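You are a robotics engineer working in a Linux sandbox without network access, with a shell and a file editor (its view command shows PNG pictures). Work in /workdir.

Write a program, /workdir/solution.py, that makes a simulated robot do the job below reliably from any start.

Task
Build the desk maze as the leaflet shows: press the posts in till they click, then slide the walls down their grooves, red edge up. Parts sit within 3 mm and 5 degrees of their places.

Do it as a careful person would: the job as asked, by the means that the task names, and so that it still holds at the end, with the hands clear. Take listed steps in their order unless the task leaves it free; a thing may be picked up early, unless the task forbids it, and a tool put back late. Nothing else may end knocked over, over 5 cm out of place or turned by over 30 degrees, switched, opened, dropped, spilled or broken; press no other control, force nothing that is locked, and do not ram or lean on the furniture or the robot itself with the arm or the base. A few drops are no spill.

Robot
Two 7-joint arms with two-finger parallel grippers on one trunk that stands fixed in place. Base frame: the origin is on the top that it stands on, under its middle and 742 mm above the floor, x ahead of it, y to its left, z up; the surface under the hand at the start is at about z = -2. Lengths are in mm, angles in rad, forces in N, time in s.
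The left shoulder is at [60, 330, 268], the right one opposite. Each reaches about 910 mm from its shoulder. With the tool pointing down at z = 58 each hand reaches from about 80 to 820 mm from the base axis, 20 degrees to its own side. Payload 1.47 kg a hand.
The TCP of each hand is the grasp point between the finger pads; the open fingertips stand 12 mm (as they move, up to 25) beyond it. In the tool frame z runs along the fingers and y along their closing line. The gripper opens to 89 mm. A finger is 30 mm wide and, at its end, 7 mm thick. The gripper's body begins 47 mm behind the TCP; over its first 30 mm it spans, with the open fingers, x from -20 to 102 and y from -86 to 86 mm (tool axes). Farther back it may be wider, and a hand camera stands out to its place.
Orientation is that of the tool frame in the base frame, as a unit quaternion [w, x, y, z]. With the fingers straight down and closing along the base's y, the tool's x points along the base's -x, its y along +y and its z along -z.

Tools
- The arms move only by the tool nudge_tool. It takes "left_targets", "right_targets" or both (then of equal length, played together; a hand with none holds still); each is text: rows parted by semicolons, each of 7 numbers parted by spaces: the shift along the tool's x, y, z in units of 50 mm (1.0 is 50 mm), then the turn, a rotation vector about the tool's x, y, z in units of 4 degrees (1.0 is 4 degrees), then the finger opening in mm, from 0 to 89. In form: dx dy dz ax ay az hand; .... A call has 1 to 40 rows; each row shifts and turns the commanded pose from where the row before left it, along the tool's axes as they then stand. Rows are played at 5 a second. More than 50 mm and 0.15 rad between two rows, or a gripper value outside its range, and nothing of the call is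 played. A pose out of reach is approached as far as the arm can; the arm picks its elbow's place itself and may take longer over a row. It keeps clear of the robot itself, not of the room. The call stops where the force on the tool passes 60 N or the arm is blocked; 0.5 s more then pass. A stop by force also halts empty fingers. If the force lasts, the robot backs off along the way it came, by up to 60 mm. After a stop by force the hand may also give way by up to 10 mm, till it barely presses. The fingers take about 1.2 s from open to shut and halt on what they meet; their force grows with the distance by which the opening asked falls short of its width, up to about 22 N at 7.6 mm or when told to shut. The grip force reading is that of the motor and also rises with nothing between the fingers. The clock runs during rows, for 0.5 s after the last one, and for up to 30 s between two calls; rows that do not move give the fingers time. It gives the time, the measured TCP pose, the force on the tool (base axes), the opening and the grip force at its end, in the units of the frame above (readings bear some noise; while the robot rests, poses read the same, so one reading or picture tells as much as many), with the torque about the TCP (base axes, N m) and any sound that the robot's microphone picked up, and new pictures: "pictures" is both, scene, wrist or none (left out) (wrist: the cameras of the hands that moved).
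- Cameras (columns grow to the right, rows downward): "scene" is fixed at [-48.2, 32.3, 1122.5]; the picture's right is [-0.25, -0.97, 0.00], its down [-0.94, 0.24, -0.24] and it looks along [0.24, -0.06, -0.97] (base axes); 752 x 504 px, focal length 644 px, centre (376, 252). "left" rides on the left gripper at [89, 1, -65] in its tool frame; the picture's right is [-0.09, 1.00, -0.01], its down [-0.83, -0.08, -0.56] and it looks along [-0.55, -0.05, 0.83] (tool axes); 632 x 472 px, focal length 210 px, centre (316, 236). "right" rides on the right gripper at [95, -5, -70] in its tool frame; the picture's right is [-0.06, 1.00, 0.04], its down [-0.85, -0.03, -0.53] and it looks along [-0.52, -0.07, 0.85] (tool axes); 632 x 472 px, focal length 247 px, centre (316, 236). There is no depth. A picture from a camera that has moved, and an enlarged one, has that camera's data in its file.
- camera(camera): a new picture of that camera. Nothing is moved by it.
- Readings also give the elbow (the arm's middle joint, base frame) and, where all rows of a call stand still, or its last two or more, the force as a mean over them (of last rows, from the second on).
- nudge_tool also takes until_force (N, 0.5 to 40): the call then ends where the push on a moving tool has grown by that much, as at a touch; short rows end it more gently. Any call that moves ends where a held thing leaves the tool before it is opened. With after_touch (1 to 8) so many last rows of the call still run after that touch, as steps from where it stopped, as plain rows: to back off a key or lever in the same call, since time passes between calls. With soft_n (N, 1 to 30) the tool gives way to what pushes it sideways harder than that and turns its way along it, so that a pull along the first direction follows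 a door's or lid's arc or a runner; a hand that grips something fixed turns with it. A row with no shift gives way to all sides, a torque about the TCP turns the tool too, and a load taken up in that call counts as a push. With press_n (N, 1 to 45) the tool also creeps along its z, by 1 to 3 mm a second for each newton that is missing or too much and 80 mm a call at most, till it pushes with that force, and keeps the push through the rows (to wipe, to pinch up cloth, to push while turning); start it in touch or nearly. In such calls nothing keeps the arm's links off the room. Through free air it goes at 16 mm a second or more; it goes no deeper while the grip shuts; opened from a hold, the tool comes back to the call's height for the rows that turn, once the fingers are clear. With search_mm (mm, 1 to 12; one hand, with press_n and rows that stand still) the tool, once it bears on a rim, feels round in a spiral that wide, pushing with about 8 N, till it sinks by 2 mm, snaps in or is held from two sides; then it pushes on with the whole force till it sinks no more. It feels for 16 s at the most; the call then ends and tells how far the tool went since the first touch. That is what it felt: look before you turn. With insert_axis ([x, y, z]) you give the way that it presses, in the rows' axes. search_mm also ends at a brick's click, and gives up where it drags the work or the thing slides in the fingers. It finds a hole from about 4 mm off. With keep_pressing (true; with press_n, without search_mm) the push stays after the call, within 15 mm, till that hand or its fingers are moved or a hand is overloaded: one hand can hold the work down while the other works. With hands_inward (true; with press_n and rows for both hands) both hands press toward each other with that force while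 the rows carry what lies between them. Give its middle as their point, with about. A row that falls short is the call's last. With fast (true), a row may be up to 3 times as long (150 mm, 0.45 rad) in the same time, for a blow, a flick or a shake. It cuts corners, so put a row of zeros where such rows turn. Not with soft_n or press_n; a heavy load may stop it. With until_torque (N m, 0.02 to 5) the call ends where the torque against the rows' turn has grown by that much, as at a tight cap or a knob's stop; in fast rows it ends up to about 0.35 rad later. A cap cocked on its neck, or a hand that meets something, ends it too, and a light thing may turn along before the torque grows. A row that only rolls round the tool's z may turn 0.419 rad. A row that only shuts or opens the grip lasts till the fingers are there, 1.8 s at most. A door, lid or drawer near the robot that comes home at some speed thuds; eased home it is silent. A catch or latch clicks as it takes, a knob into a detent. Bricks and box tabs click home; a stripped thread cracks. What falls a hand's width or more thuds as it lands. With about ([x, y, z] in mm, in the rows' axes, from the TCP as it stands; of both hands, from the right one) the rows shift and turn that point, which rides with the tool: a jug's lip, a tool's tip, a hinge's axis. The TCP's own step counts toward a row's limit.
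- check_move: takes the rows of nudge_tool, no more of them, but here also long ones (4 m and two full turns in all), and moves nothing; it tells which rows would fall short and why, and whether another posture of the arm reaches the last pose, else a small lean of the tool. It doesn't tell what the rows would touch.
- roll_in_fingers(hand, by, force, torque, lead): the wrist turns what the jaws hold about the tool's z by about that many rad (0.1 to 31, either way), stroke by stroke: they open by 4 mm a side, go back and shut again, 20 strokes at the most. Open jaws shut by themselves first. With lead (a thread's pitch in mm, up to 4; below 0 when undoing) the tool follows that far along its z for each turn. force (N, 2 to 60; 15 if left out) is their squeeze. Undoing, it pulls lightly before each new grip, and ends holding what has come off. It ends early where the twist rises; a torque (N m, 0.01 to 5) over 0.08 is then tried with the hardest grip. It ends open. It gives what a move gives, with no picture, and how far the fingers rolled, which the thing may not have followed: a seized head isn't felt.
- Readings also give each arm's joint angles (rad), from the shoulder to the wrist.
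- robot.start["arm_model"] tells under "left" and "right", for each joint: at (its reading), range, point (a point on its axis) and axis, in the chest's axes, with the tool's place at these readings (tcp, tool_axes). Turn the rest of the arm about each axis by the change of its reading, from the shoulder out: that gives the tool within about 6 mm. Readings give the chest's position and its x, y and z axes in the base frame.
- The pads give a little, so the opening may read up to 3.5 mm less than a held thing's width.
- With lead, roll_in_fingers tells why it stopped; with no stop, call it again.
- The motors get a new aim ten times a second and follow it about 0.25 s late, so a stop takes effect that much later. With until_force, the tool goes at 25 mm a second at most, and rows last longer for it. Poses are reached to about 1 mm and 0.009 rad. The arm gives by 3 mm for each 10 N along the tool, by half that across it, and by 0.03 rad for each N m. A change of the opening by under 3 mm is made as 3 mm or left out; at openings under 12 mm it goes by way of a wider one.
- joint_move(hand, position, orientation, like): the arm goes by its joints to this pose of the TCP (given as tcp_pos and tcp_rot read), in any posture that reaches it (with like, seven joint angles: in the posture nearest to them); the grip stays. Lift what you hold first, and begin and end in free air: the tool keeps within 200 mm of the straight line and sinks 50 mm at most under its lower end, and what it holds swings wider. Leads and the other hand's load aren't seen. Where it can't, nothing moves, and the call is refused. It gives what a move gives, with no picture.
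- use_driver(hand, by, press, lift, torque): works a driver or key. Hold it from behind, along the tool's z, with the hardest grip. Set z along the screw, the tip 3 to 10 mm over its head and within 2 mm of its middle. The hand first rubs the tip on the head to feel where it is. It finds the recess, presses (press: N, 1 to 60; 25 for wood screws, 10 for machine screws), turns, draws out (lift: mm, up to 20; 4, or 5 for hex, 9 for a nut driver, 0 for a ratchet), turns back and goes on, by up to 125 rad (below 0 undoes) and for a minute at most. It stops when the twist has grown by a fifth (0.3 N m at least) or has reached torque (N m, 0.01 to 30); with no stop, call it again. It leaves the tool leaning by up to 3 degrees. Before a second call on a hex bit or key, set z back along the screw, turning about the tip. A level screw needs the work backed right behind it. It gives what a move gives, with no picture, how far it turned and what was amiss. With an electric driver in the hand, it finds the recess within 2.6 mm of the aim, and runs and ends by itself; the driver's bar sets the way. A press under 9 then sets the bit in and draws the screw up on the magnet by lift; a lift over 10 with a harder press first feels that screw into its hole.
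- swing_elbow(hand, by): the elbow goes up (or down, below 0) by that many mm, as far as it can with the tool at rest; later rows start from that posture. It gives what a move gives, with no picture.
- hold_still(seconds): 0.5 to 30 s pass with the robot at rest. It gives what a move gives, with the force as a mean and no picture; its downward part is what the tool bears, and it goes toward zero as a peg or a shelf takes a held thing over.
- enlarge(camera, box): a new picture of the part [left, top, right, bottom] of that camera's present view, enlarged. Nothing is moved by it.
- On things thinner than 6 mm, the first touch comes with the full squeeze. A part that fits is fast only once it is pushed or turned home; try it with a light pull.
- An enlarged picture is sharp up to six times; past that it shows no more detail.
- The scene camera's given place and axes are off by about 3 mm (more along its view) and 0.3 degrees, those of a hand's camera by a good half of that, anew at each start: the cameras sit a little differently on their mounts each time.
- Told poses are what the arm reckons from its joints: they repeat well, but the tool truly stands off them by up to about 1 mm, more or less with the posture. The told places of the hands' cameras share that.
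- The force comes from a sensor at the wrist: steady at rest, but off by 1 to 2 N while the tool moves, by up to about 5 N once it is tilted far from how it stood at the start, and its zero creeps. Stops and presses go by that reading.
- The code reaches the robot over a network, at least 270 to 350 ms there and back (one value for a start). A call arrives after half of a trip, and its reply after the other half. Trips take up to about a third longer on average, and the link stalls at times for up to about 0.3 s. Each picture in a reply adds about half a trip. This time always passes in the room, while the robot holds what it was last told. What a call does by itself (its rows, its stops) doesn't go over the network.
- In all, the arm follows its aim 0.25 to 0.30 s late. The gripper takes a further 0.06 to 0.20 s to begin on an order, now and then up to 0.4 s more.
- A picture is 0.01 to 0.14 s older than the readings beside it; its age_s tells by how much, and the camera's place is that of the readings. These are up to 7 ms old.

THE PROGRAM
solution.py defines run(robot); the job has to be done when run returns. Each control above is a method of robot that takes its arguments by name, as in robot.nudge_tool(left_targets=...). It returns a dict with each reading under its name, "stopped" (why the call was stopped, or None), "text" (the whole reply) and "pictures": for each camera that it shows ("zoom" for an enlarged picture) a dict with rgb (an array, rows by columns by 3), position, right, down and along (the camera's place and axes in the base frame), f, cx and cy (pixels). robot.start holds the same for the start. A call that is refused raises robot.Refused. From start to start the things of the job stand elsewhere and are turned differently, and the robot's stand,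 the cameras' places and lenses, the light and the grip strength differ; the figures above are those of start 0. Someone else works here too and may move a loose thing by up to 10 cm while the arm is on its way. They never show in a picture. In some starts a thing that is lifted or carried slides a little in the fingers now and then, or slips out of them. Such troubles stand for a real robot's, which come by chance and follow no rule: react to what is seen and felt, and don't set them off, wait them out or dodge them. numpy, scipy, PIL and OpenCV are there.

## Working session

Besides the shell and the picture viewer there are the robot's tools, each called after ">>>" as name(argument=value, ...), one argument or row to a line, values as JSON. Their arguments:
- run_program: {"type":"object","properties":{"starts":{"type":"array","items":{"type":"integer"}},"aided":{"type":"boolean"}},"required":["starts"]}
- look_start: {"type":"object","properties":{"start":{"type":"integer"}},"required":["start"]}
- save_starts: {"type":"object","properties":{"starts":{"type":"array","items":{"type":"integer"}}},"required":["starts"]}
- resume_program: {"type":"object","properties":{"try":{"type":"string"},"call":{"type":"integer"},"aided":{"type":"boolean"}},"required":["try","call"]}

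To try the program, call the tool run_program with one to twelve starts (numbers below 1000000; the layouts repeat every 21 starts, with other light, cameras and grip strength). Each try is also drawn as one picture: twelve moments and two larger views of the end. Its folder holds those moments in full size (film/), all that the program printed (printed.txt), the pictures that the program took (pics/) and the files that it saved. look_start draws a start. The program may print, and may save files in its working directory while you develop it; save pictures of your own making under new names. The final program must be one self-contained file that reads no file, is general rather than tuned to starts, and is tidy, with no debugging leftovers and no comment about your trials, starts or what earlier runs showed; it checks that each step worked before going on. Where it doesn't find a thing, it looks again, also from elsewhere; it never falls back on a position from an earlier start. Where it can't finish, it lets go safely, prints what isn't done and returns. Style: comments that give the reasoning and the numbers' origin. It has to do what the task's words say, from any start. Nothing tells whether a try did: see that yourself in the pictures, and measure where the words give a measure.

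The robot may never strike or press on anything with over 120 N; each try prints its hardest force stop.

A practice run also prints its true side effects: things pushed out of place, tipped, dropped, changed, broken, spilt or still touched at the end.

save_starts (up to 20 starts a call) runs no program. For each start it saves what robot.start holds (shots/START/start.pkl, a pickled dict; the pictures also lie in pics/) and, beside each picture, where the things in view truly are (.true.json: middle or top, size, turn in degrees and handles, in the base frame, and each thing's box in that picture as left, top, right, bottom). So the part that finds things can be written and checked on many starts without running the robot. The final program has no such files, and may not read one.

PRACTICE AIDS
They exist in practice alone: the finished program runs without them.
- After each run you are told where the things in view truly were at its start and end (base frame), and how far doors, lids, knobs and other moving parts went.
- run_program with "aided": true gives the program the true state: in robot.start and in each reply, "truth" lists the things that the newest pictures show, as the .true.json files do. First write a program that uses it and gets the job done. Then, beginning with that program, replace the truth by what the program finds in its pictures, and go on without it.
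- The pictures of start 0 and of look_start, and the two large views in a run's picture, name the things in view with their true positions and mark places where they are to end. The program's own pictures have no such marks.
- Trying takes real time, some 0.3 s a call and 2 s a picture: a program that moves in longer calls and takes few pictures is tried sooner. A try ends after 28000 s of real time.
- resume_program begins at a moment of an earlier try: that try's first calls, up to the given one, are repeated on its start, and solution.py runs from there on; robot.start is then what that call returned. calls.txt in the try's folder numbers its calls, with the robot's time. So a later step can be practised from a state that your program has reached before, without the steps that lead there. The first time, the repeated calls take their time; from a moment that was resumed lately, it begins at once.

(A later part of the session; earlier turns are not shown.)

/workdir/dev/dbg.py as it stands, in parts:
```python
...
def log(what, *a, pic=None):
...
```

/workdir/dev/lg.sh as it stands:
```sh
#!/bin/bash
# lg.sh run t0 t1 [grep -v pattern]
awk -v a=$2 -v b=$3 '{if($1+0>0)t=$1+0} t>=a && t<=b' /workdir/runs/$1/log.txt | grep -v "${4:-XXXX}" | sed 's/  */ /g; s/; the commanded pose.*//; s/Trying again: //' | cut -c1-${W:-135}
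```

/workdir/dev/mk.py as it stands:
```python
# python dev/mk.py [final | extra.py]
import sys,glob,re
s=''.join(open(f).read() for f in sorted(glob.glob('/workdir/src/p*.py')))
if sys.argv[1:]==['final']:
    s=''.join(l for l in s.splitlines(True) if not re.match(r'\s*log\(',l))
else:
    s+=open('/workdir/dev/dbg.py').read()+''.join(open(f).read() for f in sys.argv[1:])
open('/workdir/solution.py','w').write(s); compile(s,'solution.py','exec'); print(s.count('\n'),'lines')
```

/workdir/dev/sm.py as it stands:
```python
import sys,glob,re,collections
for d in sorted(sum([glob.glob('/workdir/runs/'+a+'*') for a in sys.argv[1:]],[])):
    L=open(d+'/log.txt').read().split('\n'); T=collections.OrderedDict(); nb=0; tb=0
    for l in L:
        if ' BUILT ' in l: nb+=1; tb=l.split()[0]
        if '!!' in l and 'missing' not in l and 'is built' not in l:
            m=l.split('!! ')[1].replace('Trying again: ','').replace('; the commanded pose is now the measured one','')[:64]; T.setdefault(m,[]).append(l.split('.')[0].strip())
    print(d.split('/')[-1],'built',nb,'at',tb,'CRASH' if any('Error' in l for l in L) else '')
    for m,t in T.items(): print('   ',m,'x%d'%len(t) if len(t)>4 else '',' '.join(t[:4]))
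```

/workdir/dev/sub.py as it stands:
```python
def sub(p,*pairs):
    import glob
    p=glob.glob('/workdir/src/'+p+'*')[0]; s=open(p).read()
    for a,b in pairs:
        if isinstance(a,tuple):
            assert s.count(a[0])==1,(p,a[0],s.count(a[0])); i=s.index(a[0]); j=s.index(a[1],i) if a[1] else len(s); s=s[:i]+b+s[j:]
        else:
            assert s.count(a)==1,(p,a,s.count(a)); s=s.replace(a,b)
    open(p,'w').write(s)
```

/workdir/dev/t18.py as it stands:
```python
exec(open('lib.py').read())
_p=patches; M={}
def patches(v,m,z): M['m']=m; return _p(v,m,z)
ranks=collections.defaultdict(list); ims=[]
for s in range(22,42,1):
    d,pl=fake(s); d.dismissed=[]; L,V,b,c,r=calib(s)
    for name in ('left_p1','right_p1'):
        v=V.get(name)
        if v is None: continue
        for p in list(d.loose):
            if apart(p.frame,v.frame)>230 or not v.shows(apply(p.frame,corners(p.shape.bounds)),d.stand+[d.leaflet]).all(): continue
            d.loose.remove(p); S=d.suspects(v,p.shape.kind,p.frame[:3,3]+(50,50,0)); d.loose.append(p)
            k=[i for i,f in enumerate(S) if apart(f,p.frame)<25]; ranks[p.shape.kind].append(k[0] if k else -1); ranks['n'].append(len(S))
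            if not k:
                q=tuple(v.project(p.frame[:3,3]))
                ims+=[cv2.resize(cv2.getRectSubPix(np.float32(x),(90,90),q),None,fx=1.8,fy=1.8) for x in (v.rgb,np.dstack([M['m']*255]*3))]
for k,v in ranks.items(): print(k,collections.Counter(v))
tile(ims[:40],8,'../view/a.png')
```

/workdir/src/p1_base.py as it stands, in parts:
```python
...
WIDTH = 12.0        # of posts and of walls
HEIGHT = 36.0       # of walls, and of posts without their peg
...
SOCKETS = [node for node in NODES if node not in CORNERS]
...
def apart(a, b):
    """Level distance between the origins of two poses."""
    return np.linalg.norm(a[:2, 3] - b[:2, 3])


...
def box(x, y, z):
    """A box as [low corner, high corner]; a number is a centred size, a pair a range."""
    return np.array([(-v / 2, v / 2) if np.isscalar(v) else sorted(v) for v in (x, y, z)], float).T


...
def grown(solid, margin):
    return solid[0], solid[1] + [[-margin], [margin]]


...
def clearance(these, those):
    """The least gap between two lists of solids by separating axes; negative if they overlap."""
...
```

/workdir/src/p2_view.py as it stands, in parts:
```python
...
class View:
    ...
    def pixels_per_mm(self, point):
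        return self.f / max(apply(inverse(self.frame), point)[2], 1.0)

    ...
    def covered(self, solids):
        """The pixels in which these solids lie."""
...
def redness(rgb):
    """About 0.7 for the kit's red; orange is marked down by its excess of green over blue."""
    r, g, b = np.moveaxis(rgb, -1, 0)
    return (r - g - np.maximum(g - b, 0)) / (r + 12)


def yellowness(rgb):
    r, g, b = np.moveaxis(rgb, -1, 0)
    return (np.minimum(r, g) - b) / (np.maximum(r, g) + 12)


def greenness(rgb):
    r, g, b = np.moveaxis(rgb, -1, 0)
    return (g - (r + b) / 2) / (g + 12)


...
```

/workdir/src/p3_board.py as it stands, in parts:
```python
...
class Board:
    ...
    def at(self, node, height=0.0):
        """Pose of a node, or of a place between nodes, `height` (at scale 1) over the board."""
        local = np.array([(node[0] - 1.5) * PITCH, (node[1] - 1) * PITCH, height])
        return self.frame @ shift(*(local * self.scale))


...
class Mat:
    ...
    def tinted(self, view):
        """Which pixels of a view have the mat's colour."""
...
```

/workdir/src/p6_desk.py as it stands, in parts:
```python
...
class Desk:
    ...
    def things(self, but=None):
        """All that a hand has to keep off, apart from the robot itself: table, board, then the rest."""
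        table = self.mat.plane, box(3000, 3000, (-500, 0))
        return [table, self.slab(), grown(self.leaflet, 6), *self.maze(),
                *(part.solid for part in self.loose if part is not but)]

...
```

View /workdir/view/a.png

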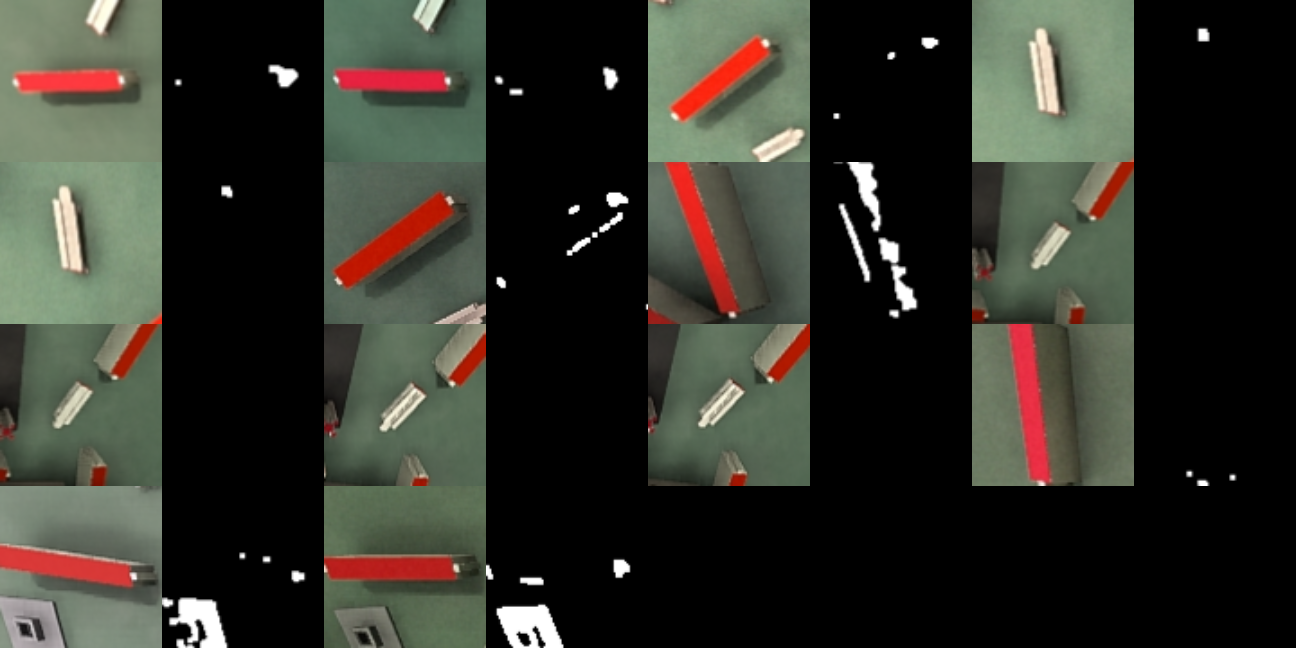

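```bash
cd /workdir/dev; cat > /tmp/ed.py <<'EOF'
import sys; sys.path.insert(0,'/workdir/dev')
from sub import sub
sub('p6',('if apart(part.frame, frame) < 14]','if clearance([part.solid], [(frame, shape.bounds)]) < -1]'),
(('        light = np.log(cv2.Gauss','            # A part that has fallen'),'''        smooth = cv2.GaussianBlur(view.rgb, (0, 0), 0.8)
        broad = np.ones((int(1.5 * HEIGHT * view.pixels_per_mm(centre)) | 1,) * 2)
        lighter = cv2.morphologyEx(np.log(smooth[..., ::2].min(2) + 8), cv2.MORPH_TOPHAT, broad) > 0.3
        white = lighter & ~self.mat.tinted(view) & (greenness(smooth) < 0.2) & (yellowness(smooth) < 0.4)
        rims = [(board.at(node), box(WIDTH, WIDTH, 0)) for node in SOCKETS]
        known = view.covered([grown(solid, 2) for solid in self.things()[2:] + rims + self.stand + view.screens])
        mask = ndimage.binary_closing(white | (redness(smooth) > 0.4), iterations=2) & (known == 0)
        found = []
        for frame, long, wide, _, _ in patches(view, ndimage.binary_opening(mask, np.ones((3, 3))), board.z):
'''),
('Rough poses of white things that nothing known accounts for, the likeliest to be such a part first.','Rough poses of red or white things that nothing known accounts for, the likeliest part first.'))
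EOF
python /tmp/ed.py; python t18.py; python mk.py
```

```text
post Counter({0: 20, -1: 6, 1: 4, 2: 1, 4: 1})
n Counter({2: 27, 1: 20, 3: 17, 4: 3, 0: 2, 5: 1, 7: 1, 8: 1, 6: 1})
wall Counter({0: 35, 1: 4, -1: 2})
2017 lines
```

>>> run_program(
  starts=[47,50,72,67,49,64],
  aided=true,
)

```text
start 47: the program ran to its end; ended at 1314 s after 738 calls; force stops 0; side effects: none; picture: runs/023_start47/film.png
truly, at the start (base frame, mm): short wall middle [372.0, 261.0, 11.0], turned -60.0 degrees; short wall middle [293.0, -239.0, 11.0], turned -53.0 degrees; short wall middle [450.0, 261.0, 11.0], turned -6.0 degrees; short wall middle [138.0, 39.0, 11.0], turned 35.0 degrees; short wall middle [59.0, 162.0, 11.0], turned -173.0 degrees; short wall middle [95.0, -96.0, 11.0], turned 164.0 degrees; short wall middle [583.0, 217.0, 11.0], turned 145.0 degrees; short wall middle [461.0, -340.0, 11.0], turned -136.0 degrees; short wall middle [429.0, 412.0, 11.0], turned 177.0 degrees; short wall middle [289.0, -508.0, 11.0], turned -25.0 degrees; short wall middle [234.0, 240.0, 11.0], turned -26.0 degrees; short wall middle [405.0, -245.0, 11.0], turned -47.0 degrees; grooved post middle [497.0, 181.0, 0.0], turned 41.0 degrees; grooved post middle [449.0, 211.0, 0.0], turned 101.0 degrees; grooved post middle [504.0, 121.0, 0.0], turned -63.0 degrees; grooved post middle [568.0, 348.0, 0.0], turned -64.0 degrees
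truly, at the end (base frame, mm): short wall middle [431.0, 46.0, 26.0], turned -100.0 degrees; short wall middle [288.0, 25.0, 26.0], turned -10.0 degrees; short wall middle [304.0, 115.0, 26.0], turned -10.0 degrees; short wall middle [345.0, -170.0, 26.0], turned -10.0 degrees; short wall middle [219.0, -102.0, 26.0], turned -100.0 degrees; short wall middle [394.0, 99.0, 26.0], turned 170.0 degrees; short wall middle [236.0, -12.0, 26.0], turned 80.0 degrees; short wall middle [256.0, -154.0, 26.0], turned -10.0 degrees; short wall middle [398.0, -133.0, 26.0], turned 80.0 degrees; short wall middle [362.0, -80.0, 26.0], turned -10.0 degrees; short wall middle [251.0, 78.0, 26.0], turned -100.0 degrees; short wall middle [415.0, -43.0, 26.0], turned -100.0 degrees; grooved post middle [333.0, 17.0, 22.0], turned 170.0 degrees; grooved post middle [227.0, -56.0, 22.0], turned 170.0 degrees; grooved post middle [317.0, -72.0, 22.0], turned 170.0 degrees; grooved post middle [349.0, 107.0, 22.0], turned 170.0 degrees
The maze is built.

start 50: the program ran to its end; ended at 1314 s after 741 calls; force stops 0; side effects: none; picture: runs/023_start50/film.png
truly, at the start (base frame, mm): short wall middle [205.0, 463.0, 10.0], turned 115.0 degrees; short wall middle [87.0, -209.0, 10.0], turned -158.0 degrees; short wall middle [488.0, 510.0, 10.0], turned -115.0 degrees; short wall middle [570.0, -203.0, 10.0], turned 42.0 degrees; short wall middle [192.0, 123.0, 10.0], turned -95.0 degrees; short wall middle [113.0, -89.0, 10.0], turned -5.0 degrees; short wall middle [386.0, 389.0, 10.0], turned -6.0 degrees; short wall middle [190.0, -296.0, 10.0], turned 127.0 degrees; short wall middle [320.0, 598.0, 10.0], turned 11.0 degrees; short wall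 middle [304.0, -123.0, 10.0], turned 83.0 degrees; short wall middle [550.0, 425.0, 10.0], turned -177.0 degrees; short wall middle [139.0, 100.0, 10.0], turned 92.0 degrees; grooved post middle [251.0, 296.0, -2.0], turned 127.0 degrees; grooved post middle [212.0, 369.0, -2.0], turned -121.0 degrees; grooved post middle [117.0, 185.0, -2.0], turned -128.0 degrees; grooved post middle [459.0, 304.0, -2.0], turned 150.0 degrees
truly, at the end (base frame, mm): short wall middle [258.0, 190.0, 25.0], turned -88.0 degrees; short wall middle [267.0, 3.0, 25.0], turned 93.0 degrees; short wall middle [315.0, -41.0, 25.0], turned -178.0 degrees; short wall middle [408.0, -37.0, 25.0], turned -177.0 degrees; short wall middle [404.0, 56.0, 25.0], turned 3.0 degrees; short wall middle [302.0, 240.0, 25.0], turned 3.0 degrees; short wall middle [449.0, 106.0, 25.0], turned -88.0 degrees; short wall middle [262.0, 97.0, 25.0], turned 93.0 degrees; short wall middle [453.0, 11.0, 25.0], turned -88.0 degrees; short wall middle [445.0, 199.0, 25.0], turned 92.0 degrees; short wall middle [396.0, 243.0, 25.0], turned -177.0 degrees; short wall middle [306.0, 146.0, 25.0], turned -178.0 degrees; grooved post middle [447.0, 152.0, 22.0], turned -177.0 degrees; grooved post middle [362.0, -39.0, 22.0], turned -178.0 degrees; grooved post middle [357.0, 54.0, 22.0], turned -177.0 degrees; grooved post middle [264.0, 50.0, 22.0], turned -177.0 degrees
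The maze is built.

start 72: the program ran to its end; ended at 460 s after 246 calls; force stops 0; side effects: dm post is still touched; picture: runs/023_start72/film.png
truly, at the start (base frame, mm): short wall middle [264.0, 288.0, 13.0], turned -64.0 degrees; short wall middle [448.0, -185.0, 13.0], turned -11.0 degrees; short wall middle [168.0, 298.0, 13.0], turned -9.0 degrees; short wall middle [421.0, -295.0, 13.0], turned 3.0 degrees; short wall middle [529.0, 329.0, 13.0], turned -72.0 degrees; short wall middle [152.0, -272.0, 13.0], turned 97.0 degrees; short wall middle [350.0, 492.0, 13.0], turned -153.0 degrees; short wall middle [124.0, -51.0, 13.0], turned 97.0 degrees; short wall middle [402.0, 273.0, 13.0], turned 101.0 degrees; short wall middle [421.0, -250.0, 13.0], turned 6.0 degrees; short wall middle [466.0, 347.0, 13.0], turned -82.0 degrees; short wall middle [534.0, -129.0, 13.0], turned -84.0 degrees; grooved post middle [458.0, 250.0, 0.0], turned 149.0 degrees; grooved post middle [200.0, 451.0, 0.0], turned 131.0 degrees; grooved post middle [157.0, 390.0, 0.0], turned 178.0 degrees; grooved post middle [146.0, 194.0, 0.0], turned 15.0 degrees
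truly, at the end (base frame, mm): short wall middle [264.0, 288.0, 13.0], turned -64.0 degrees; short wall middle [448.0, -185.0, 13.0], turned -11.0 degrees; short wall middle [168.0, 298.0, 13.0], turned -9.0 degrees; short wall middle [421.0, -295.0, 13.0], turned 3.0 degrees; short wall middle [529.0, 329.0, 13.0], turned -72.0 degrees; short wall middle [152.0, -272.0, 13.0], turned 97.0 degrees; short wall middle [350.0, 492.0, 13.0], turned -153.0 degrees; short wall middle [124.0, -51.0, 13.0], turned 97.0 degrees; short wall middle [402.0, 273.0, 13.0], turned 101.0 degrees; short wall middle [421.0, -250.0, 13.0], turned 6.0 degrees; short wall middle [466.0, 347.0, 13.0], turned -82.0 degrees; short wall middle [534.0, -129.0, 13.0], turned -84.0 degrees; grooved post middle [458.0, 251.0, 113.0], turned 60.0 degrees; grooved post middle [200.0, 451.0, 0.0], turned 131.0 degrees; grooved post middle [157.0, 390.0, 0.0], turned 178.0 degrees; grooved post middle [146.0, 194.0, 0.0], turned 15.0 degrees
Not finished: the post at (2, 1) would not go in.
Posts missing: [(2, 1), (3, 1), (1, 2), (2, 2)]
Walls missing: [((1, 0), (1, 1)), ((2, 1), (2, 2)), ((0, 2), (1, 2)), ((1, 2), (2, 2)), ((2, 2), (3, 2)), ((0, 0), (0, 1)), ((3, 0), (3, 1)), ((0, 1), (0, 2)), ((3, 1), (3, 2)), ((0, 0), (1, 0)), ((1, 0), (2, 0)), ((2, 0), (3, 0))]
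The left hand stays where it is: the left arm has no clear way

start 67: the program ran to its end; ended at 1387 s after 772 calls; force stops 0; side effects: none; picture: runs/023_start67/film.png
truly, at the start (base frame, mm): short wall middle [573.0, 297.0, 19.0], turned -49.0 degrees; short wall middle [63.0, -115.0, 19.0], turned 61.0 degrees; short wall middle [554.0, 433.0, 19.0], turned 112.0 degrees; short wall middle [408.0, -296.0, 19.0], turned -8.0 degrees; short wall middle [454.0, 201.0, 19.0], turned 9.0 degrees; short wall middle [114.0, -257.0, 19.0], turned 168.0 degrees; short wall middle [358.0, 196.0, 19.0], turned -49.0 degrees; short wall middle [236.0, -321.0, 19.0], turned 155.0 degrees; short wall middle [226.0, 398.0, 19.0], turned 134.0 degrees; short wall middle [472.0, -20.0, 19.0], turned -95.0 degrees; short wall middle [71.0, 165.0, 19.0], turned -10.0 degrees; short wall middle [345.0, -527.0, 19.0], turned 128.0 degrees; grooved post middle [449.0, 244.0, 6.0], turned 25.0 degrees; grooved post middle [81.0, 55.0, 6.0], turned -47.0 degrees; grooved post middle [116.0, 236.0, 6.0], turned 91.0 degrees; grooved post middle [240.0, 269.0, 6.0], turned 45.0 degrees
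truly, at the end (base frame, mm): short wall middle [295.0, 123.0, 36.0], turned -9.0 degrees; short wall middle [396.0, 107.0, 36.0], turned -9.0 degrees; short wall middle [406.0, -152.0, 36.0], turned 81.0 degrees; short wall middle [438.0, 48.0, 36.0], turned 81.0 degrees; short wall middle [422.0, -51.0, 36.0], turned 81.0 degrees; short wall middle [204.0, -121.0, 36.0], turned -99.0 degrees; short wall middle [279.0, 23.0, 36.0], turned -9.0 degrees; short wall middle [247.0, -178.0, 36.0], turned 171.0 degrees; short wall middle [348.0, -195.0, 36.0], turned -9.0 degrees; short wall middle [221.0, -20.0, 36.0], turned 81.0 degrees; short wall middle [237.0, 80.0, 36.0], turned 81.0 degrees; short wall middle [363.0, -94.0, 36.0], turned 171.0 degrees; grooved post middle [329.0, 14.0, 32.0], turned 171.0 degrees; grooved post middle [430.0, -2.0, 32.0], turned 171.0 degrees; grooved post middle [313.0, -86.0, 32.0], turned 171.0 degrees; grooved post middle [297.0, -187.0, 32.0], turned 171.0 degrees
The maze is built.

start 49: the program ran to its end; ended at 4061 s after 1497 calls; force stops 0; side effects: none; picture: runs/023_start49/film.png
truly, at the start (base frame, mm): short wall middle [214.0, 360.0, 14.0], turned -174.0 degrees; short wall middle [189.0, -221.0, 14.0], turned 169.0 degrees; short wall middle [128.0, 200.0, 14.0], turned 151.0 degrees; short wall middle [599.0, -257.0, 14.0], turned -175.0 degrees; short wall middle [185.0, -30.0, 14.0], turned 97.0 degrees; short wall middle [314.0, -128.0, 14.0], turned -58.0 degrees; short wall middle [556.0, -124.0, 14.0], turned -23.0 degrees; short wall middle [137.0, -118.0, 14.0], turned -153.0 degrees; short wall middle [437.0, 415.0, 14.0], turned -64.0 degrees; short wall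 middle [319.0, -344.0, 14.0], turned 148.0 degrees; grooved post middle [168.0, 292.0, 2.0], turned 138.0 degrees; grooved post middle [429.0, 558.0, 2.0], turned -87.0 degrees; grooved post middle [473.0, 454.0, 2.0], turned 177.0 degrees; grooved post middle [203.0, 405.0, 2.0], turned -9.0 degrees; grooved post middle [363.0, -99.0, 2.0], turned 112.0 degrees; grooved post middle [460.0, -205.0, 4.0], turned 134.0 degrees
truly, at the end (base frame, mm): short wall middle [373.0, 278.0, 31.0], turned -170.0 degrees; short wall middle [236.0, 206.0, 31.0], turned 99.0 degrees; short wall middle [253.0, 108.0, 31.0], turned 100.0 degrees; short wall middle [326.0, -29.0, 31.0], turned -170.0 degrees; short wall middle [431.0, 239.0, 31.0], turned 99.0 degrees; short wall middle [447.0, 142.0, 31.0], turned -80.0 degrees; short wall middle [407.0, 85.0, 31.0], turned 10.0 degrees; short wall middle [423.0, -12.0, 31.0], turned 10.0 degrees; short wall middle [269.0, 11.0, 31.0], turned 100.0 degrees; short wall middle [277.0, 262.0, 31.0], turned -170.0 degrees; short wall middle [464.0, 44.0, 31.0], turned -80.0 degrees; short wall middle [293.0, 165.0, 31.0], turned -170.0 degrees; grooved post middle [439.0, 190.0, 27.0], turned -170.0 degrees; grooved post middle [325.0, 270.0, 27.0], turned -170.0 degrees; grooved post middle [342.0, 173.0, 27.0], turned -170.0 degrees; grooved post middle [358.0, 76.0, 27.0], turned -171.0 degrees
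The maze is built.

start 64: the program ran to its end; ended at 1524 s after 869 calls; force stops 0; side effects: none; picture: runs/023_start64/film.png
truly, at the start (base frame, mm): short wall middle [123.0, 42.0, 12.0], turned -128.0 degrees; short wall middle [215.0, -253.0, 12.0], turned -108.0 degrees; short wall middle [210.0, 258.0, 12.0], turned 1.0 degrees; short wall middle [165.0, -66.0, 12.0], turned -94.0 degrees; short wall middle [223.0, 499.0, 12.0], turned -54.0 degrees; short wall middle [417.0, -490.0, 12.0], turned 136.0 degrees; short wall middle [583.0, 263.0, 12.0], turned -5.0 degrees; short wall middle [416.0, -282.0, 12.0], turned -100.0 degrees; short wall middle [413.0, 269.0, 12.0], turned -151.0 degrees; short wall middle [499.0, -298.0, 12.0], turned -167.0 degrees; short wall middle [183.0, 194.0, 12.0], turned -157.0 degrees; short wall middle [107.0, -234.0, 12.0], turned 0.0 degrees; grooved post middle [376.0, 183.0, 1.0], turned -177.0 degrees; grooved post middle [539.0, 400.0, 1.0], turned 161.0 degrees; grooved post middle [357.0, 438.0, 1.0], turned 93.0 degrees; grooved post middle [330.0, 307.0, 1.0], turned -90.0 degrees
truly, at the end (base frame, mm): short wall middle [418.0, 131.0, 28.0], turned 174.0 degrees; short wall middle [386.0, -149.0, 28.0], turned 173.0 degrees; short wall middle [293.0, -140.0, 28.0], turned -6.0 degrees; short wall middle [397.0, -56.0, 28.0], turned 173.0 degrees; short wall middle [315.0, 47.0, 28.0], turned 174.0 degrees; short wall middle [439.0, -108.0, 28.0], turned -97.0 degrees; short wall middle [325.0, 141.0, 28.0], turned -6.0 degrees; short wall middle [449.0, -15.0, 28.0], turned -96.0 degrees; short wall middle [460.0, 79.0, 28.0], turned -96.0 degrees; short wall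 middle [273.0, 100.0, 28.0], turned -96.0 degrees; short wall middle [262.0, 6.0, 28.0], turned -96.0 degrees; short wall middle [252.0, -88.0, 28.0], turned 83.0 degrees; grooved post middle [350.0, -51.0, 24.0], turned 174.0 degrees; grooved post middle [361.0, 42.0, 24.0], turned 174.0 degrees; grooved post middle [257.0, -41.0, 24.0], turned 174.0 degrees; grooved post middle [268.0, 53.0, 24.0], turned 173.0 degrees
The maze is built.
```

```bash
cd /workdir/dev; rm -rf ../src_bak2; cp -r ../src ../src_bak2; python sm.py 023; W=120 ./lg.sh 023_start72 345 400 | head -12;  grep -h "SLID\|set down\|drag" ../runs/023*{47,50,72,67,64}/log.txt | cut -c1-110
```

```text
023_start47 built 20 at 1308.7 
    the left arm finds no way x6 393 505 589 589
    the wall does not go down  933 1070
023_start49 built 20 at 4056.6 
    there is no post where one was seen x11 906 992 1248 1579
    a post lies where no hand gets at it  1000 2177
    the right arm has no clear way  1000 2177
    no post is to be found  1535 1835 2088 3367
023_start50 built 20 at 1308.5 
    the wall does not go down  851 866
023_start64 built 20 at 1519.3 
    the fingers have missed the post  195
    there is no post where one was seen  402 421 444
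    the left arm finds no way  672
    the wall does not go down x9 850 864 881 985
023_start67 built 20 at 1381.8 
    the wall does not go down  853 1360
023_start72 built 4 at 363.4 
    the left arm has no clear way x39 388 390 392 394
    Not finished: the post at (2, 1) would not go in.  456
    The left hand stays where it is: the left arm has no clear way  458
 345.3 inspect post [0.46 -0.22 0.25] [-0.00 -0.03 -0.02] 0.89 true [135.1 -174.2 58.6] d015
 349.6 felt -0.48 
 349.6 inspect post [0.20 0.21 -0.48] [0.01 -0.25 0.02] 0.86 true [134.6 -174.4 33.7] d016
 349.6 socket (1,1) left [-0.15 0.20 0.00] 
 355.5 settled [-0.50 -0.55 10.5] [-0.26 0.29 -0.26] 
 357.7 lowered 4.00 [-0.04 -0.35 1.02] [0.00 -0.40 1.20] 
 360.1 pressed 18.00 True [0.16 -0.10 0.12] [0.20 -0.40 1.10] 
 363.4 sits [0.08 0.11 -0.32] 
 363.4 BUILT post (1,1) 
 363.4 fetch post [457.0 250.6 0.14] left 2.42 (False,1,0.00,0.00,-15,6.00) 0 [0.20 -0.03 0.00 2.37 0.00 0.80 3.00] 
 371.3 examine post [462.5 249.2 0.18] [-0.56 0.62 0.04] [-1.00 -0.00 0.00] 0.83 true [-0.40 -0.30 -0.20] d017
 371.3 take left 2.23 (False,0,0.00,0.00,-15,3.00) 0 
 265.6 SLID post [0.99 0.10 0.23] [-0.01 2.42 0.11] 0.84 true [-1.30 0.40 1.80] d011
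 418.7 set down [436.1 168.7 20.5] 
 545.4 SLID post [4.76 0.25 6.43] [-0.03 30.2 0.12] 0.76 true [46.5 56.1 93.4] d025
 986.8 SLID wall [0.65 -0.22 3.22] [0.00 0.30 -0.07] 0.75 true [-0.90 0.30 1.40] d055
 573.8 SLID post [-3.19 0.06 5.42] [-0.01 -26.3 -0.01] 0.70 true [4.70 -0.20 -6.30] d028
 576.6 SLID post [3.72 0.29 -4.64] [-0.02 29.1 0.06] 0.81 true [-0.50 -0.10 0.40] d030
 655.5 set down [475.4 332.3 22.2] 
 842.9 SLID wall [0.52 -0.01 3.11] [-0.00 0.32 -0.25] 0.79 true [-0.50 -0.30 -0.30] d047
1001.0 SLID wall [0.82 -0.25 1.14] [-0.03 2.41 0.26] 0.80 true [-1.10 0.70 -0.00] d061
1045.8 SLID wall [0.55 -0.20 3.36] [-0.03 0.30 -0.06] 0.82 true [-0.70 -0.20 -0.10] d065
1089.7 SLID wall [1.03 0.23 3.96] [-0.01 0.14 -0.04] 0.82 true [-0.60 -0.70 0.50] d069
1242.4 SLID wall [0.34 -0.40 -1.33] [-0.04 -0.87 0.05] 0.84 true [-0.10 0.30 -0.10] d079
 397.0 set down [500.1 455.4 20.3] 
 398.8 set down [500.1 455.4 20.3] 
 400.5 set down [500.1 455.4 20.3] 
 402.2 set down [500.1 455.4 20.3] 
 404.0 set down [500.1 455.4 20.3] 
 405.8 set down [500.1 455.4 20.3] 
 407.5 set down [500.1 455.4 20.3] 
 409.3 set down [500.1 455.4 20.3] 
 411.0 set down [500.1 455.4 20.3] 
 412.7 set down [500.1 455.4 20.3] 
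 414.5 set down [500.1 455.4 20.3] 
 416.3 set down [500.1 455.4 20.3] 
 418.1 set down [500.1 455.4 20.3] 
 419.8 set down [500.1 455.4 20.3] 
 421.6 set down [500.1 455.4 20.3] 
 423.3 set down [500.1 455.4 20.3] 
 425.0 set down [500.1 455.4 20.3] 
 426.8 set down [500.1 455.4 20.3] 
 428.6 set down [500.1 455.4 20.3] 
 430.4 set down [500.1 455.4 20.3] 
 432.1 set down [500.1 455.4 20.3] 
 433.8 set down [500.1 455.4 20.3] 
 435.6 set down [500.1 455.4 20.3] 
 437.3 set down [500.1 455.4 20.3] 
 439.0 set down [500.1 455.4 20.3] 
 440.7 set down [500.1 455.4 20.3] 
 442.4 set down [500.1 455.4 20.3] 
 444.1 set down [500.1 455.4 20.3] 
 445.9 set down [500.1 455.4 20.3] 
 447.6 set down [500.1 455.4 20.3] 
 449.4 set down [500.1 455.4 20.3] 
 451.1 set down [500.1 455.4 20.3] 
 452.8 set down [500.1 455.4 20.3] 
 454.6 set down [500.1 455.4 20.3] 
 456.4 set down [500.1 455.4 20.3] 
 458.2 set down [500.1 455.4 20.3] 
 421.0 set down [387.6 324.1 30.6] 
 602.1 set down [416.9 274.1 28.4] 
 703.3 set down [247.2 -584.5 29.2] 
1315.3 set down [322.3 -546.8 41.2] 
 485.8 set down [483.7 227.2 21.2] 
 594.9 set down [342.5 -224.2 21.0] 
 855.9 SLID wall [-0.70 0.32 2.42] [0.01 0.70 0.02] 0.72 true [-1.20 0.40 1.50] d049
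 887.3 SLID wall [-1.31 -0.36 0.49] [-0.01 -1.47 -0.01] 0.78 true [-0.50 0.60 0.20] d054
1091.7 SLID wall [0.06 -0.02 3.69] [0.03 -0.19 -0.19] 0.82 true [0.40 -0.50 -0.00] d071
1183.2 SLID wall [2.28 -0.09 2.20] [0.01 0.00 0.03] 0.73 true [-1.40 -0.10 1.40] d078
1228.8 SLID wall [-1.35 -0.53 0.53] [0.02 -2.61 -0.19] 0.79 true [-0.50 -0.50 0.70] d085
1270.6 SLID wall [0.18 -0.35 1.77] [-0.00 3.21 0.03] 0.78 true [-0.40 -0.70 0.30] d089
1314.6 SLID wall [-0.87 0.19 3.68] [-0.02 -2.49 0.18] 0.86 true [-0.70 0.10 0.00] d093
1326.6 set down [390.6 -227.5 39.1] 
```

View /workdir/runs/023_start47/film.png

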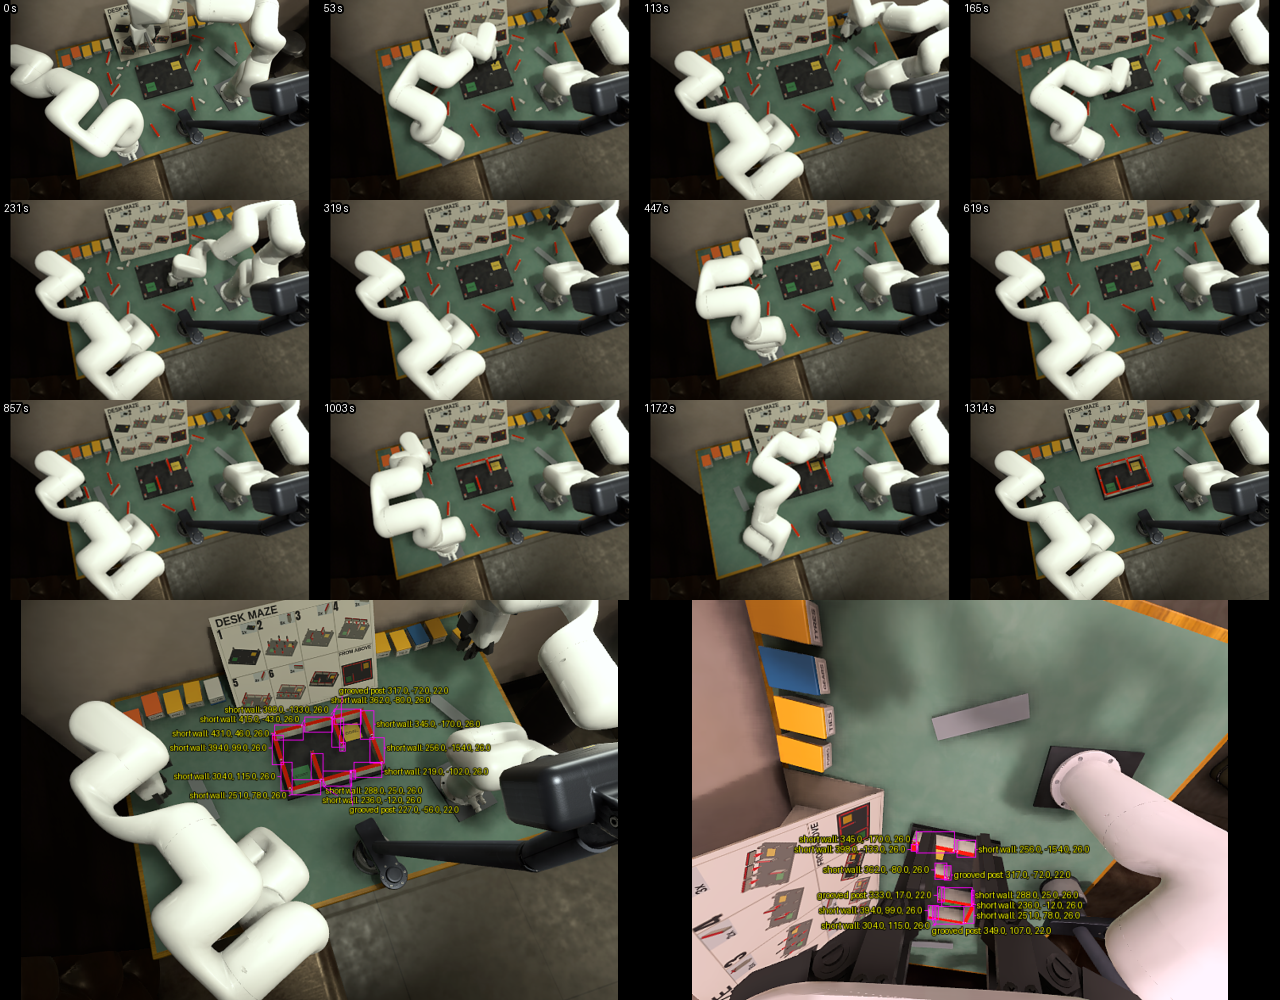

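```bash
cd /workdir; wc -l src/*.py; cat src/p1*.py src/p2*.py
```

```text
   183 src/p1_base.py
   116 src/p2_view.py
   183 src/p3_board.py
   241 src/p4_parts.py
   239 src/p5_arm.py
   127 src/p6_desk.py
   288 src/p7_plan.py
   567 src/p8_build.py
  1944 total
"""Build the desk maze: eight posts into their sockets, then the walls into the grooves.

The hand cameras find the board, the leaflet and the loose parts. Posts lie flat, so
one hand picks a post up and the other takes it by its red end and presses it in.
Walls stand red edge up and go straight from the table into their grooves. Every part
is looked at before it is gripped, in the hand, and again where it has been put.

Units are mm, rad, N and s. Poses are 4 x 4 matrices in the base frame.
"""
import collections
import copy
import itertools

import cv2
import numpy as np
from scipy import ndimage
from scipy.optimize import least_squares
from scipy.spatial.transform import Rotation

HANDS = ("left", "right")
SIDE = {"left": 1, "right": -1}
OTHER = {"left": "right", "right": "left"}
UP = np.array([0.0, 0.0, 1.0])
DEG = np.pi / 180

WIDE = 88.0       # the gripper's widest opening
GAP = 6.0         # between an open finger and its part: thrice what sight and arm are off by
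HOVER = 140.0     # of the TCP over the table in transit: a held wall clears the maze by 40 mm
STAND_OFF = 45.0  # from which the taking hand closes in at a hand-over

# The kit at scale 1, as measured in enlarged pictures. The real kit is a few percent
# larger or smaller as a whole; its scale is taken from the pitch of the sockets.
PITCH = 96.0
WIDTH = 12.0        # of posts and of walls
HEIGHT = 36.0       # of walls, and of posts without their peg
PEG = 8.0           # length of the peg
CORE = 6.0          # width of the peg, which is the post's core between its grooves
GROOVE = 4.6
CAP = 0.6           # thickness of the red layer
WALL_BODY = 82.4
WALL_LENGTH = 88.4  # with both tongues
TONGUE = 3.6
BOARD_THICK = 16.0
BOARD_RIM = 19.0    # from the outer sockets to the board's edge
LABEL = 60.0        # side of the START and GOAL squares
LEAFLET_SLOPE = 60 * DEG  # of the leaflet's stand; the sheet has the A format, lying

# Nodes of the grid are (column, row), seen as on the leaflet: START lies in the cell
# at the front left, GOAL in that at the back right. The corner posts come fitted.
NODES = [(i, j) for j in range(3) for i in range(4)]
CORNERS = [(0, 0), (3, 0), (0, 2), (3, 2)]
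SOCKETS = [node for node in NODES if node not in CORNERS]
EDGES = [(a, b) for a, b in itertools.combinations(NODES, 2)
         if abs(a[0] - b[0]) + abs(a[1] - b[1]) == 1]


class Trouble(Exception):
    """A step has not worked; whoever catches this looks afresh and tries again."""


class Lost(Trouble):
    """The board does not seem to be where it was."""


# --------------------------------------------------------------------------- geometry

def unit(v):
    return v / np.maximum(np.linalg.norm(v, axis=-1, keepdims=True), 1e-12)


def rotation(vector):
    return cv2.Rodrigues(np.asarray(vector, float))[0]


def rotation_vector(matrix):
    return Rotation.from_matrix(matrix[:3, :3]).as_rotvec()


def pose(position=(0, 0, 0), axes=np.eye(3)):
    result = np.eye(4)
    result[:3, :3], result[:3, 3] = axes, position
    return result


def shift(x=0.0, y=0.0, z=0.0):
    return pose((x, y, z))


def turn(x=0.0, y=0.0, z=0.0):
    return pose(axes=rotation((x, y, z)))


def inverse(frame):
    return pose(-frame[:3, 3] @ frame[:3, :3], frame[:3, :3].T)


def apply(frame, points):
    return np.asarray(points, float) @ frame[:3, :3].T + frame[:3, 3]


def swung(frame, pivot, spin):
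    """A pose turned about a point by a rotation vector."""
    return shift(*pivot) @ turn(*spin) @ inverse(shift(*pivot)) @ frame


def bearing(vector):
    return np.arctan2(vector[1], vector[0])


def wrap(angle, period=2 * np.pi):
    return (angle + period / 2) % period - period / 2


def apart(a, b):
    """Level distance between the origins of two poses."""
    return np.linalg.norm(a[:2, 3] - b[:2, 3])


def downward(position, heading, lean=0.0):
    """Tool pose with the fingers down and the camera behind them, facing `heading`.

    A positive lean swings the fingertips toward the camera's side.
    """
    return shift(*position) @ turn(z=heading) @ turn(y=np.pi + lean)


def box(x, y, z):
    """A box as [low corner, high corner]; a number is a centred size, a pair a range."""
    return np.array([(-v / 2, v / 2) if np.isscalar(v) else sorted(v) for v in (x, y, z)], float).T


def corners(bounds):
    return np.array(list(itertools.product(*bounds.T)))


def grown(solid, margin):
    return solid[0], solid[1] + [[-margin], [margin]]


def rod(start, end, radius):
    """A round bar as solids, (pose, box): four slabs that make an octagon."""
    length = np.linalg.norm(np.subtract(end, start))
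    along = np.subtract(end, start) / length
    across = unit(np.cross(along, np.eye(3)[np.abs(along).argmin()]))
    frame = pose(start, np.column_stack([across, np.cross(along, across), along]))
    return [(frame @ turn(z=k * np.pi / 4), box(2 * radius, 0.8 * radius, (0, length))) for k in range(4)]


def clearance(these, those):
    """The least gap between two lists of solids by separating axes; negative if they overlap."""
    def unpack(solids):
        frames, bounds = (np.array(column) for column in zip(*solids))
        axes = frames[:, :3, :3].transpose(0, 2, 1)
        middles = frames[:, :3, 3] + np.einsum("nk,nkd->nd", bounds.mean(1), axes)
        return middles, axes, axes * (bounds[:, 1] - bounds[:, 0])[..., None] / 2

    (middle_a, axes_a, half_a), (middle_b, axes_b, half_b) = unpack(these), unpack(those)
    between = middle_a[:, None] - middle_b
    rough = (np.abs(between) - np.abs(half_a).sum(1)[:, None] - np.abs(half_b).sum(1)).max(2)
    a, b = np.nonzero(rough <= max(rough.min(), 30))  # gaps over 30 mm need not be exact
    crossed = np.cross(axes_a[a][:, :, None], axes_b[b][:, None]).reshape(-1, 9, 3)
    axes = np.concatenate([axes_a[a], axes_b[b], unit(crossed + 1e-6)], 1)
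    spans = np.abs(axes @ np.concatenate([half_a[a], half_b[b]], 1).transpose(0, 2, 1)).sum(2)
    return min((np.abs(np.einsum("nkd,nd->nk", axes, between[a, b])) - spans).max(1).min(), 30)


def crossed(starts, end, boxes):
    """Which of the lines from these starts to one end pass through any of the boxes."""
    boxes, starts = np.asarray(boxes), starts[:, None]
    way = end - starts + 1e-9
    a, b = (boxes[:, 0] + 0.03 - starts) / way, (boxes[:, 1] - 0.03 - starts) / way
    enter, leave = np.minimum(a, b).max(2), np.maximum(a, b).min(2)
    return ((enter < leave) & (leave > 0) & (enter < 1)).any(1)


def fingertip(opening):
    """How far the fingertips stand beyond the TCP.

    The fingers ride on 55 mm links: 12 mm when wide open, 25 mm when nearly shut.
    """
    return np.sqrt(55.0 ** 2 - (opening / 2 - 9) ** 2) - 29.9


# --------------------------------------------------------------------------- pictures

class View:
    """A picture with its camera. `offset` and `mount` mend the camera's told pose."""

    def __init__(self, picture, offset=np.eye(4), mount=np.eye(4)):
        axes = np.column_stack([picture[k] for k in ("right", "down", "along")])
        self.told = pose(picture["position"], Rotation.from_matrix(axes).as_matrix())
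        self.frame = offset @ self.told @ mount
        self.rgb = np.asarray(picture["rgb"], np.float32)
        self.f = picture["f"]
        self.centre = np.array([picture["cx"], picture["cy"]]) - 0.5  # as array indices
        self.hand = None
        self.screens = []  # (pose, box) of the fingers, which hide what is behind them

    @property
    def eye(self):
        return self.frame[:3, 3]

    def project(self, points):
        local = apply(inverse(self.frame), points)
        return self.centre + self.f * local[..., :2] / np.maximum(local[..., 2:], 1.0)

    def rays(self, pixels):
        return (np.asarray(pixels, float) - self.centre) / self.f @ self.frame[:3, :2].T + self.frame[:3, 2]

    def on_level(self, pixels, z):
        """Where the rays through these pixels meet the level plane at height z."""
        rays = self.rays(pixels)
        return self.eye + rays * (z - self.eye[2]) / np.minimum(rays[..., 2:], -1e-3)

    def pixels_per_mm(self, point):
        return self.f / max(apply(inverse(self.frame), point)[2], 1.0)

    def shows(self, points, solids=(), border=3):
        """Which points are in the picture, with no finger and none of the solids before them."""
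        points = np.atleast_2d(points)
        pixels = self.project(points)
        size = np.array(self.rgb.shape[1::-1])
        shown = ((pixels >= border) & (pixels < size - 1 - border)).all(1)
        for frame, bounds in (*self.screens, *solids):
            shown &= ~crossed(apply(inverse(frame), points), apply(inverse(frame), self.eye), [bounds])
        return shown

    def covered(self, solids):
        """The pixels in which these solids lie."""
        mask = np.zeros(self.rgb.shape[:2], np.uint8)
        for frame, bounds in solids:
            tips = apply(frame, corners(bounds))
            if (apply(inverse(self.frame), tips)[:, 2] > 20).all():
                cv2.fillConvexPoly(mask, cv2.convexHull(self.project(tips).round().astype(np.int32)), 1)
        return mask

    def flattened(self, plane, half, step):
        """The picture as it lies on the x-y plane of a pose, `half` to either side.

        Columns run along x and rows along y, `step` mm apart. Also returns the
        function that takes (column, row) back to the base frame.
        """
        count = np.round(np.broadcast_to(half, 2) / step).astype(int)
        corner = plane @ shift(*(-count * step))
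        local = (inverse(self.frame) @ corner)[:3]
        lens = np.array([[self.f, 0, self.centre[0]], [0, self.f, self.centre[1]], [0, 0, 1]])
        warp = lens @ (local[:, [0, 1, 3]] * [step, step, 1])
        columns, rows = (2 * count + 1).tolist()
        image = cv2.warpPerspective(self.rgb, warp, (columns, rows), borderMode=cv2.BORDER_REPLICATE,
                                    flags=cv2.INTER_LINEAR | cv2.WARP_INVERSE_MAP)
        return image, lambda cell: apply(corner, [cell[0] * step, cell[1] * step, 0])


# Colours are judged by ratios, which shade and exposure leave alone. The 12 grey levels
# added below the line keep the grain of dark places from counting as colour.

def redness(rgb):
    """About 0.7 for the kit's red; orange is marked down by its excess of green over blue."""
    r, g, b = np.moveaxis(rgb, -1, 0)
    return (r - g - np.maximum(g - b, 0)) / (r + 12)


def yellowness(rgb):
    r, g, b = np.moveaxis(rgb, -1, 0)
    return (np.minimum(r, g) - b) / (np.maximum(r, g) + 12)


def greenness(rgb):
    r, g, b = np.moveaxis(rgb, -1, 0)
    return (g - (r + b) / 2) / (g + 12)


def patches(view, mask, z):
    """The mask's blobs as rectangles on the level z: (pose, length, width, fill, pixels)."""
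    count, labels, stats, _ = cv2.connectedComponentsWithStats(mask.astype(np.uint8))
    for k in range(1, count):
        left, top, width, height, area = stats[k]
        if area < 20:
            continue
        blob = (labels[top:top + height, left:left + width] == k).astype(np.uint8)
        outline = cv2.findContours(blob, cv2.RETR_EXTERNAL, cv2.CHAIN_APPROX_NONE)[0][0]
        points = view.on_level(outline[:, 0] + [left, top], z)[:, :2].astype(np.float32)
        (x, y), (a, b), angle = cv2.minAreaRect(points)
        fill = cv2.contourArea(points) / max(a * b, 1e-6)
        if a < b:
            a, b, angle = b, a, angle + 90
        grain = 0.7 / view.pixels_per_mm([x, y, z])  # the outline runs through pixel centres
        colours = view.rgb[top:top + height, left:left + width][blob > 0]
        yield shift(x, y, z) @ turn(z=angle * DEG), a + grain, b + grain, fill, colours


def peak(score):
    """(column, row) of the highest score, refined by parabolas, and that score."""
    row, column = np.add(np.unravel_index(score[1:-1, 1:-1].argmax(), np.subtract(score.shape, 2)), 1)
    lines = score[row, column - 1:column + 2], score[row - 1:row + 2, column]
    finer = [np.clip((a - c) / min(2 * (a - 2 * b + c), -1e-9), -1, 1) for a, b, c in lines]
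    return np.array([column, row]) + finer, score[row, column]
```

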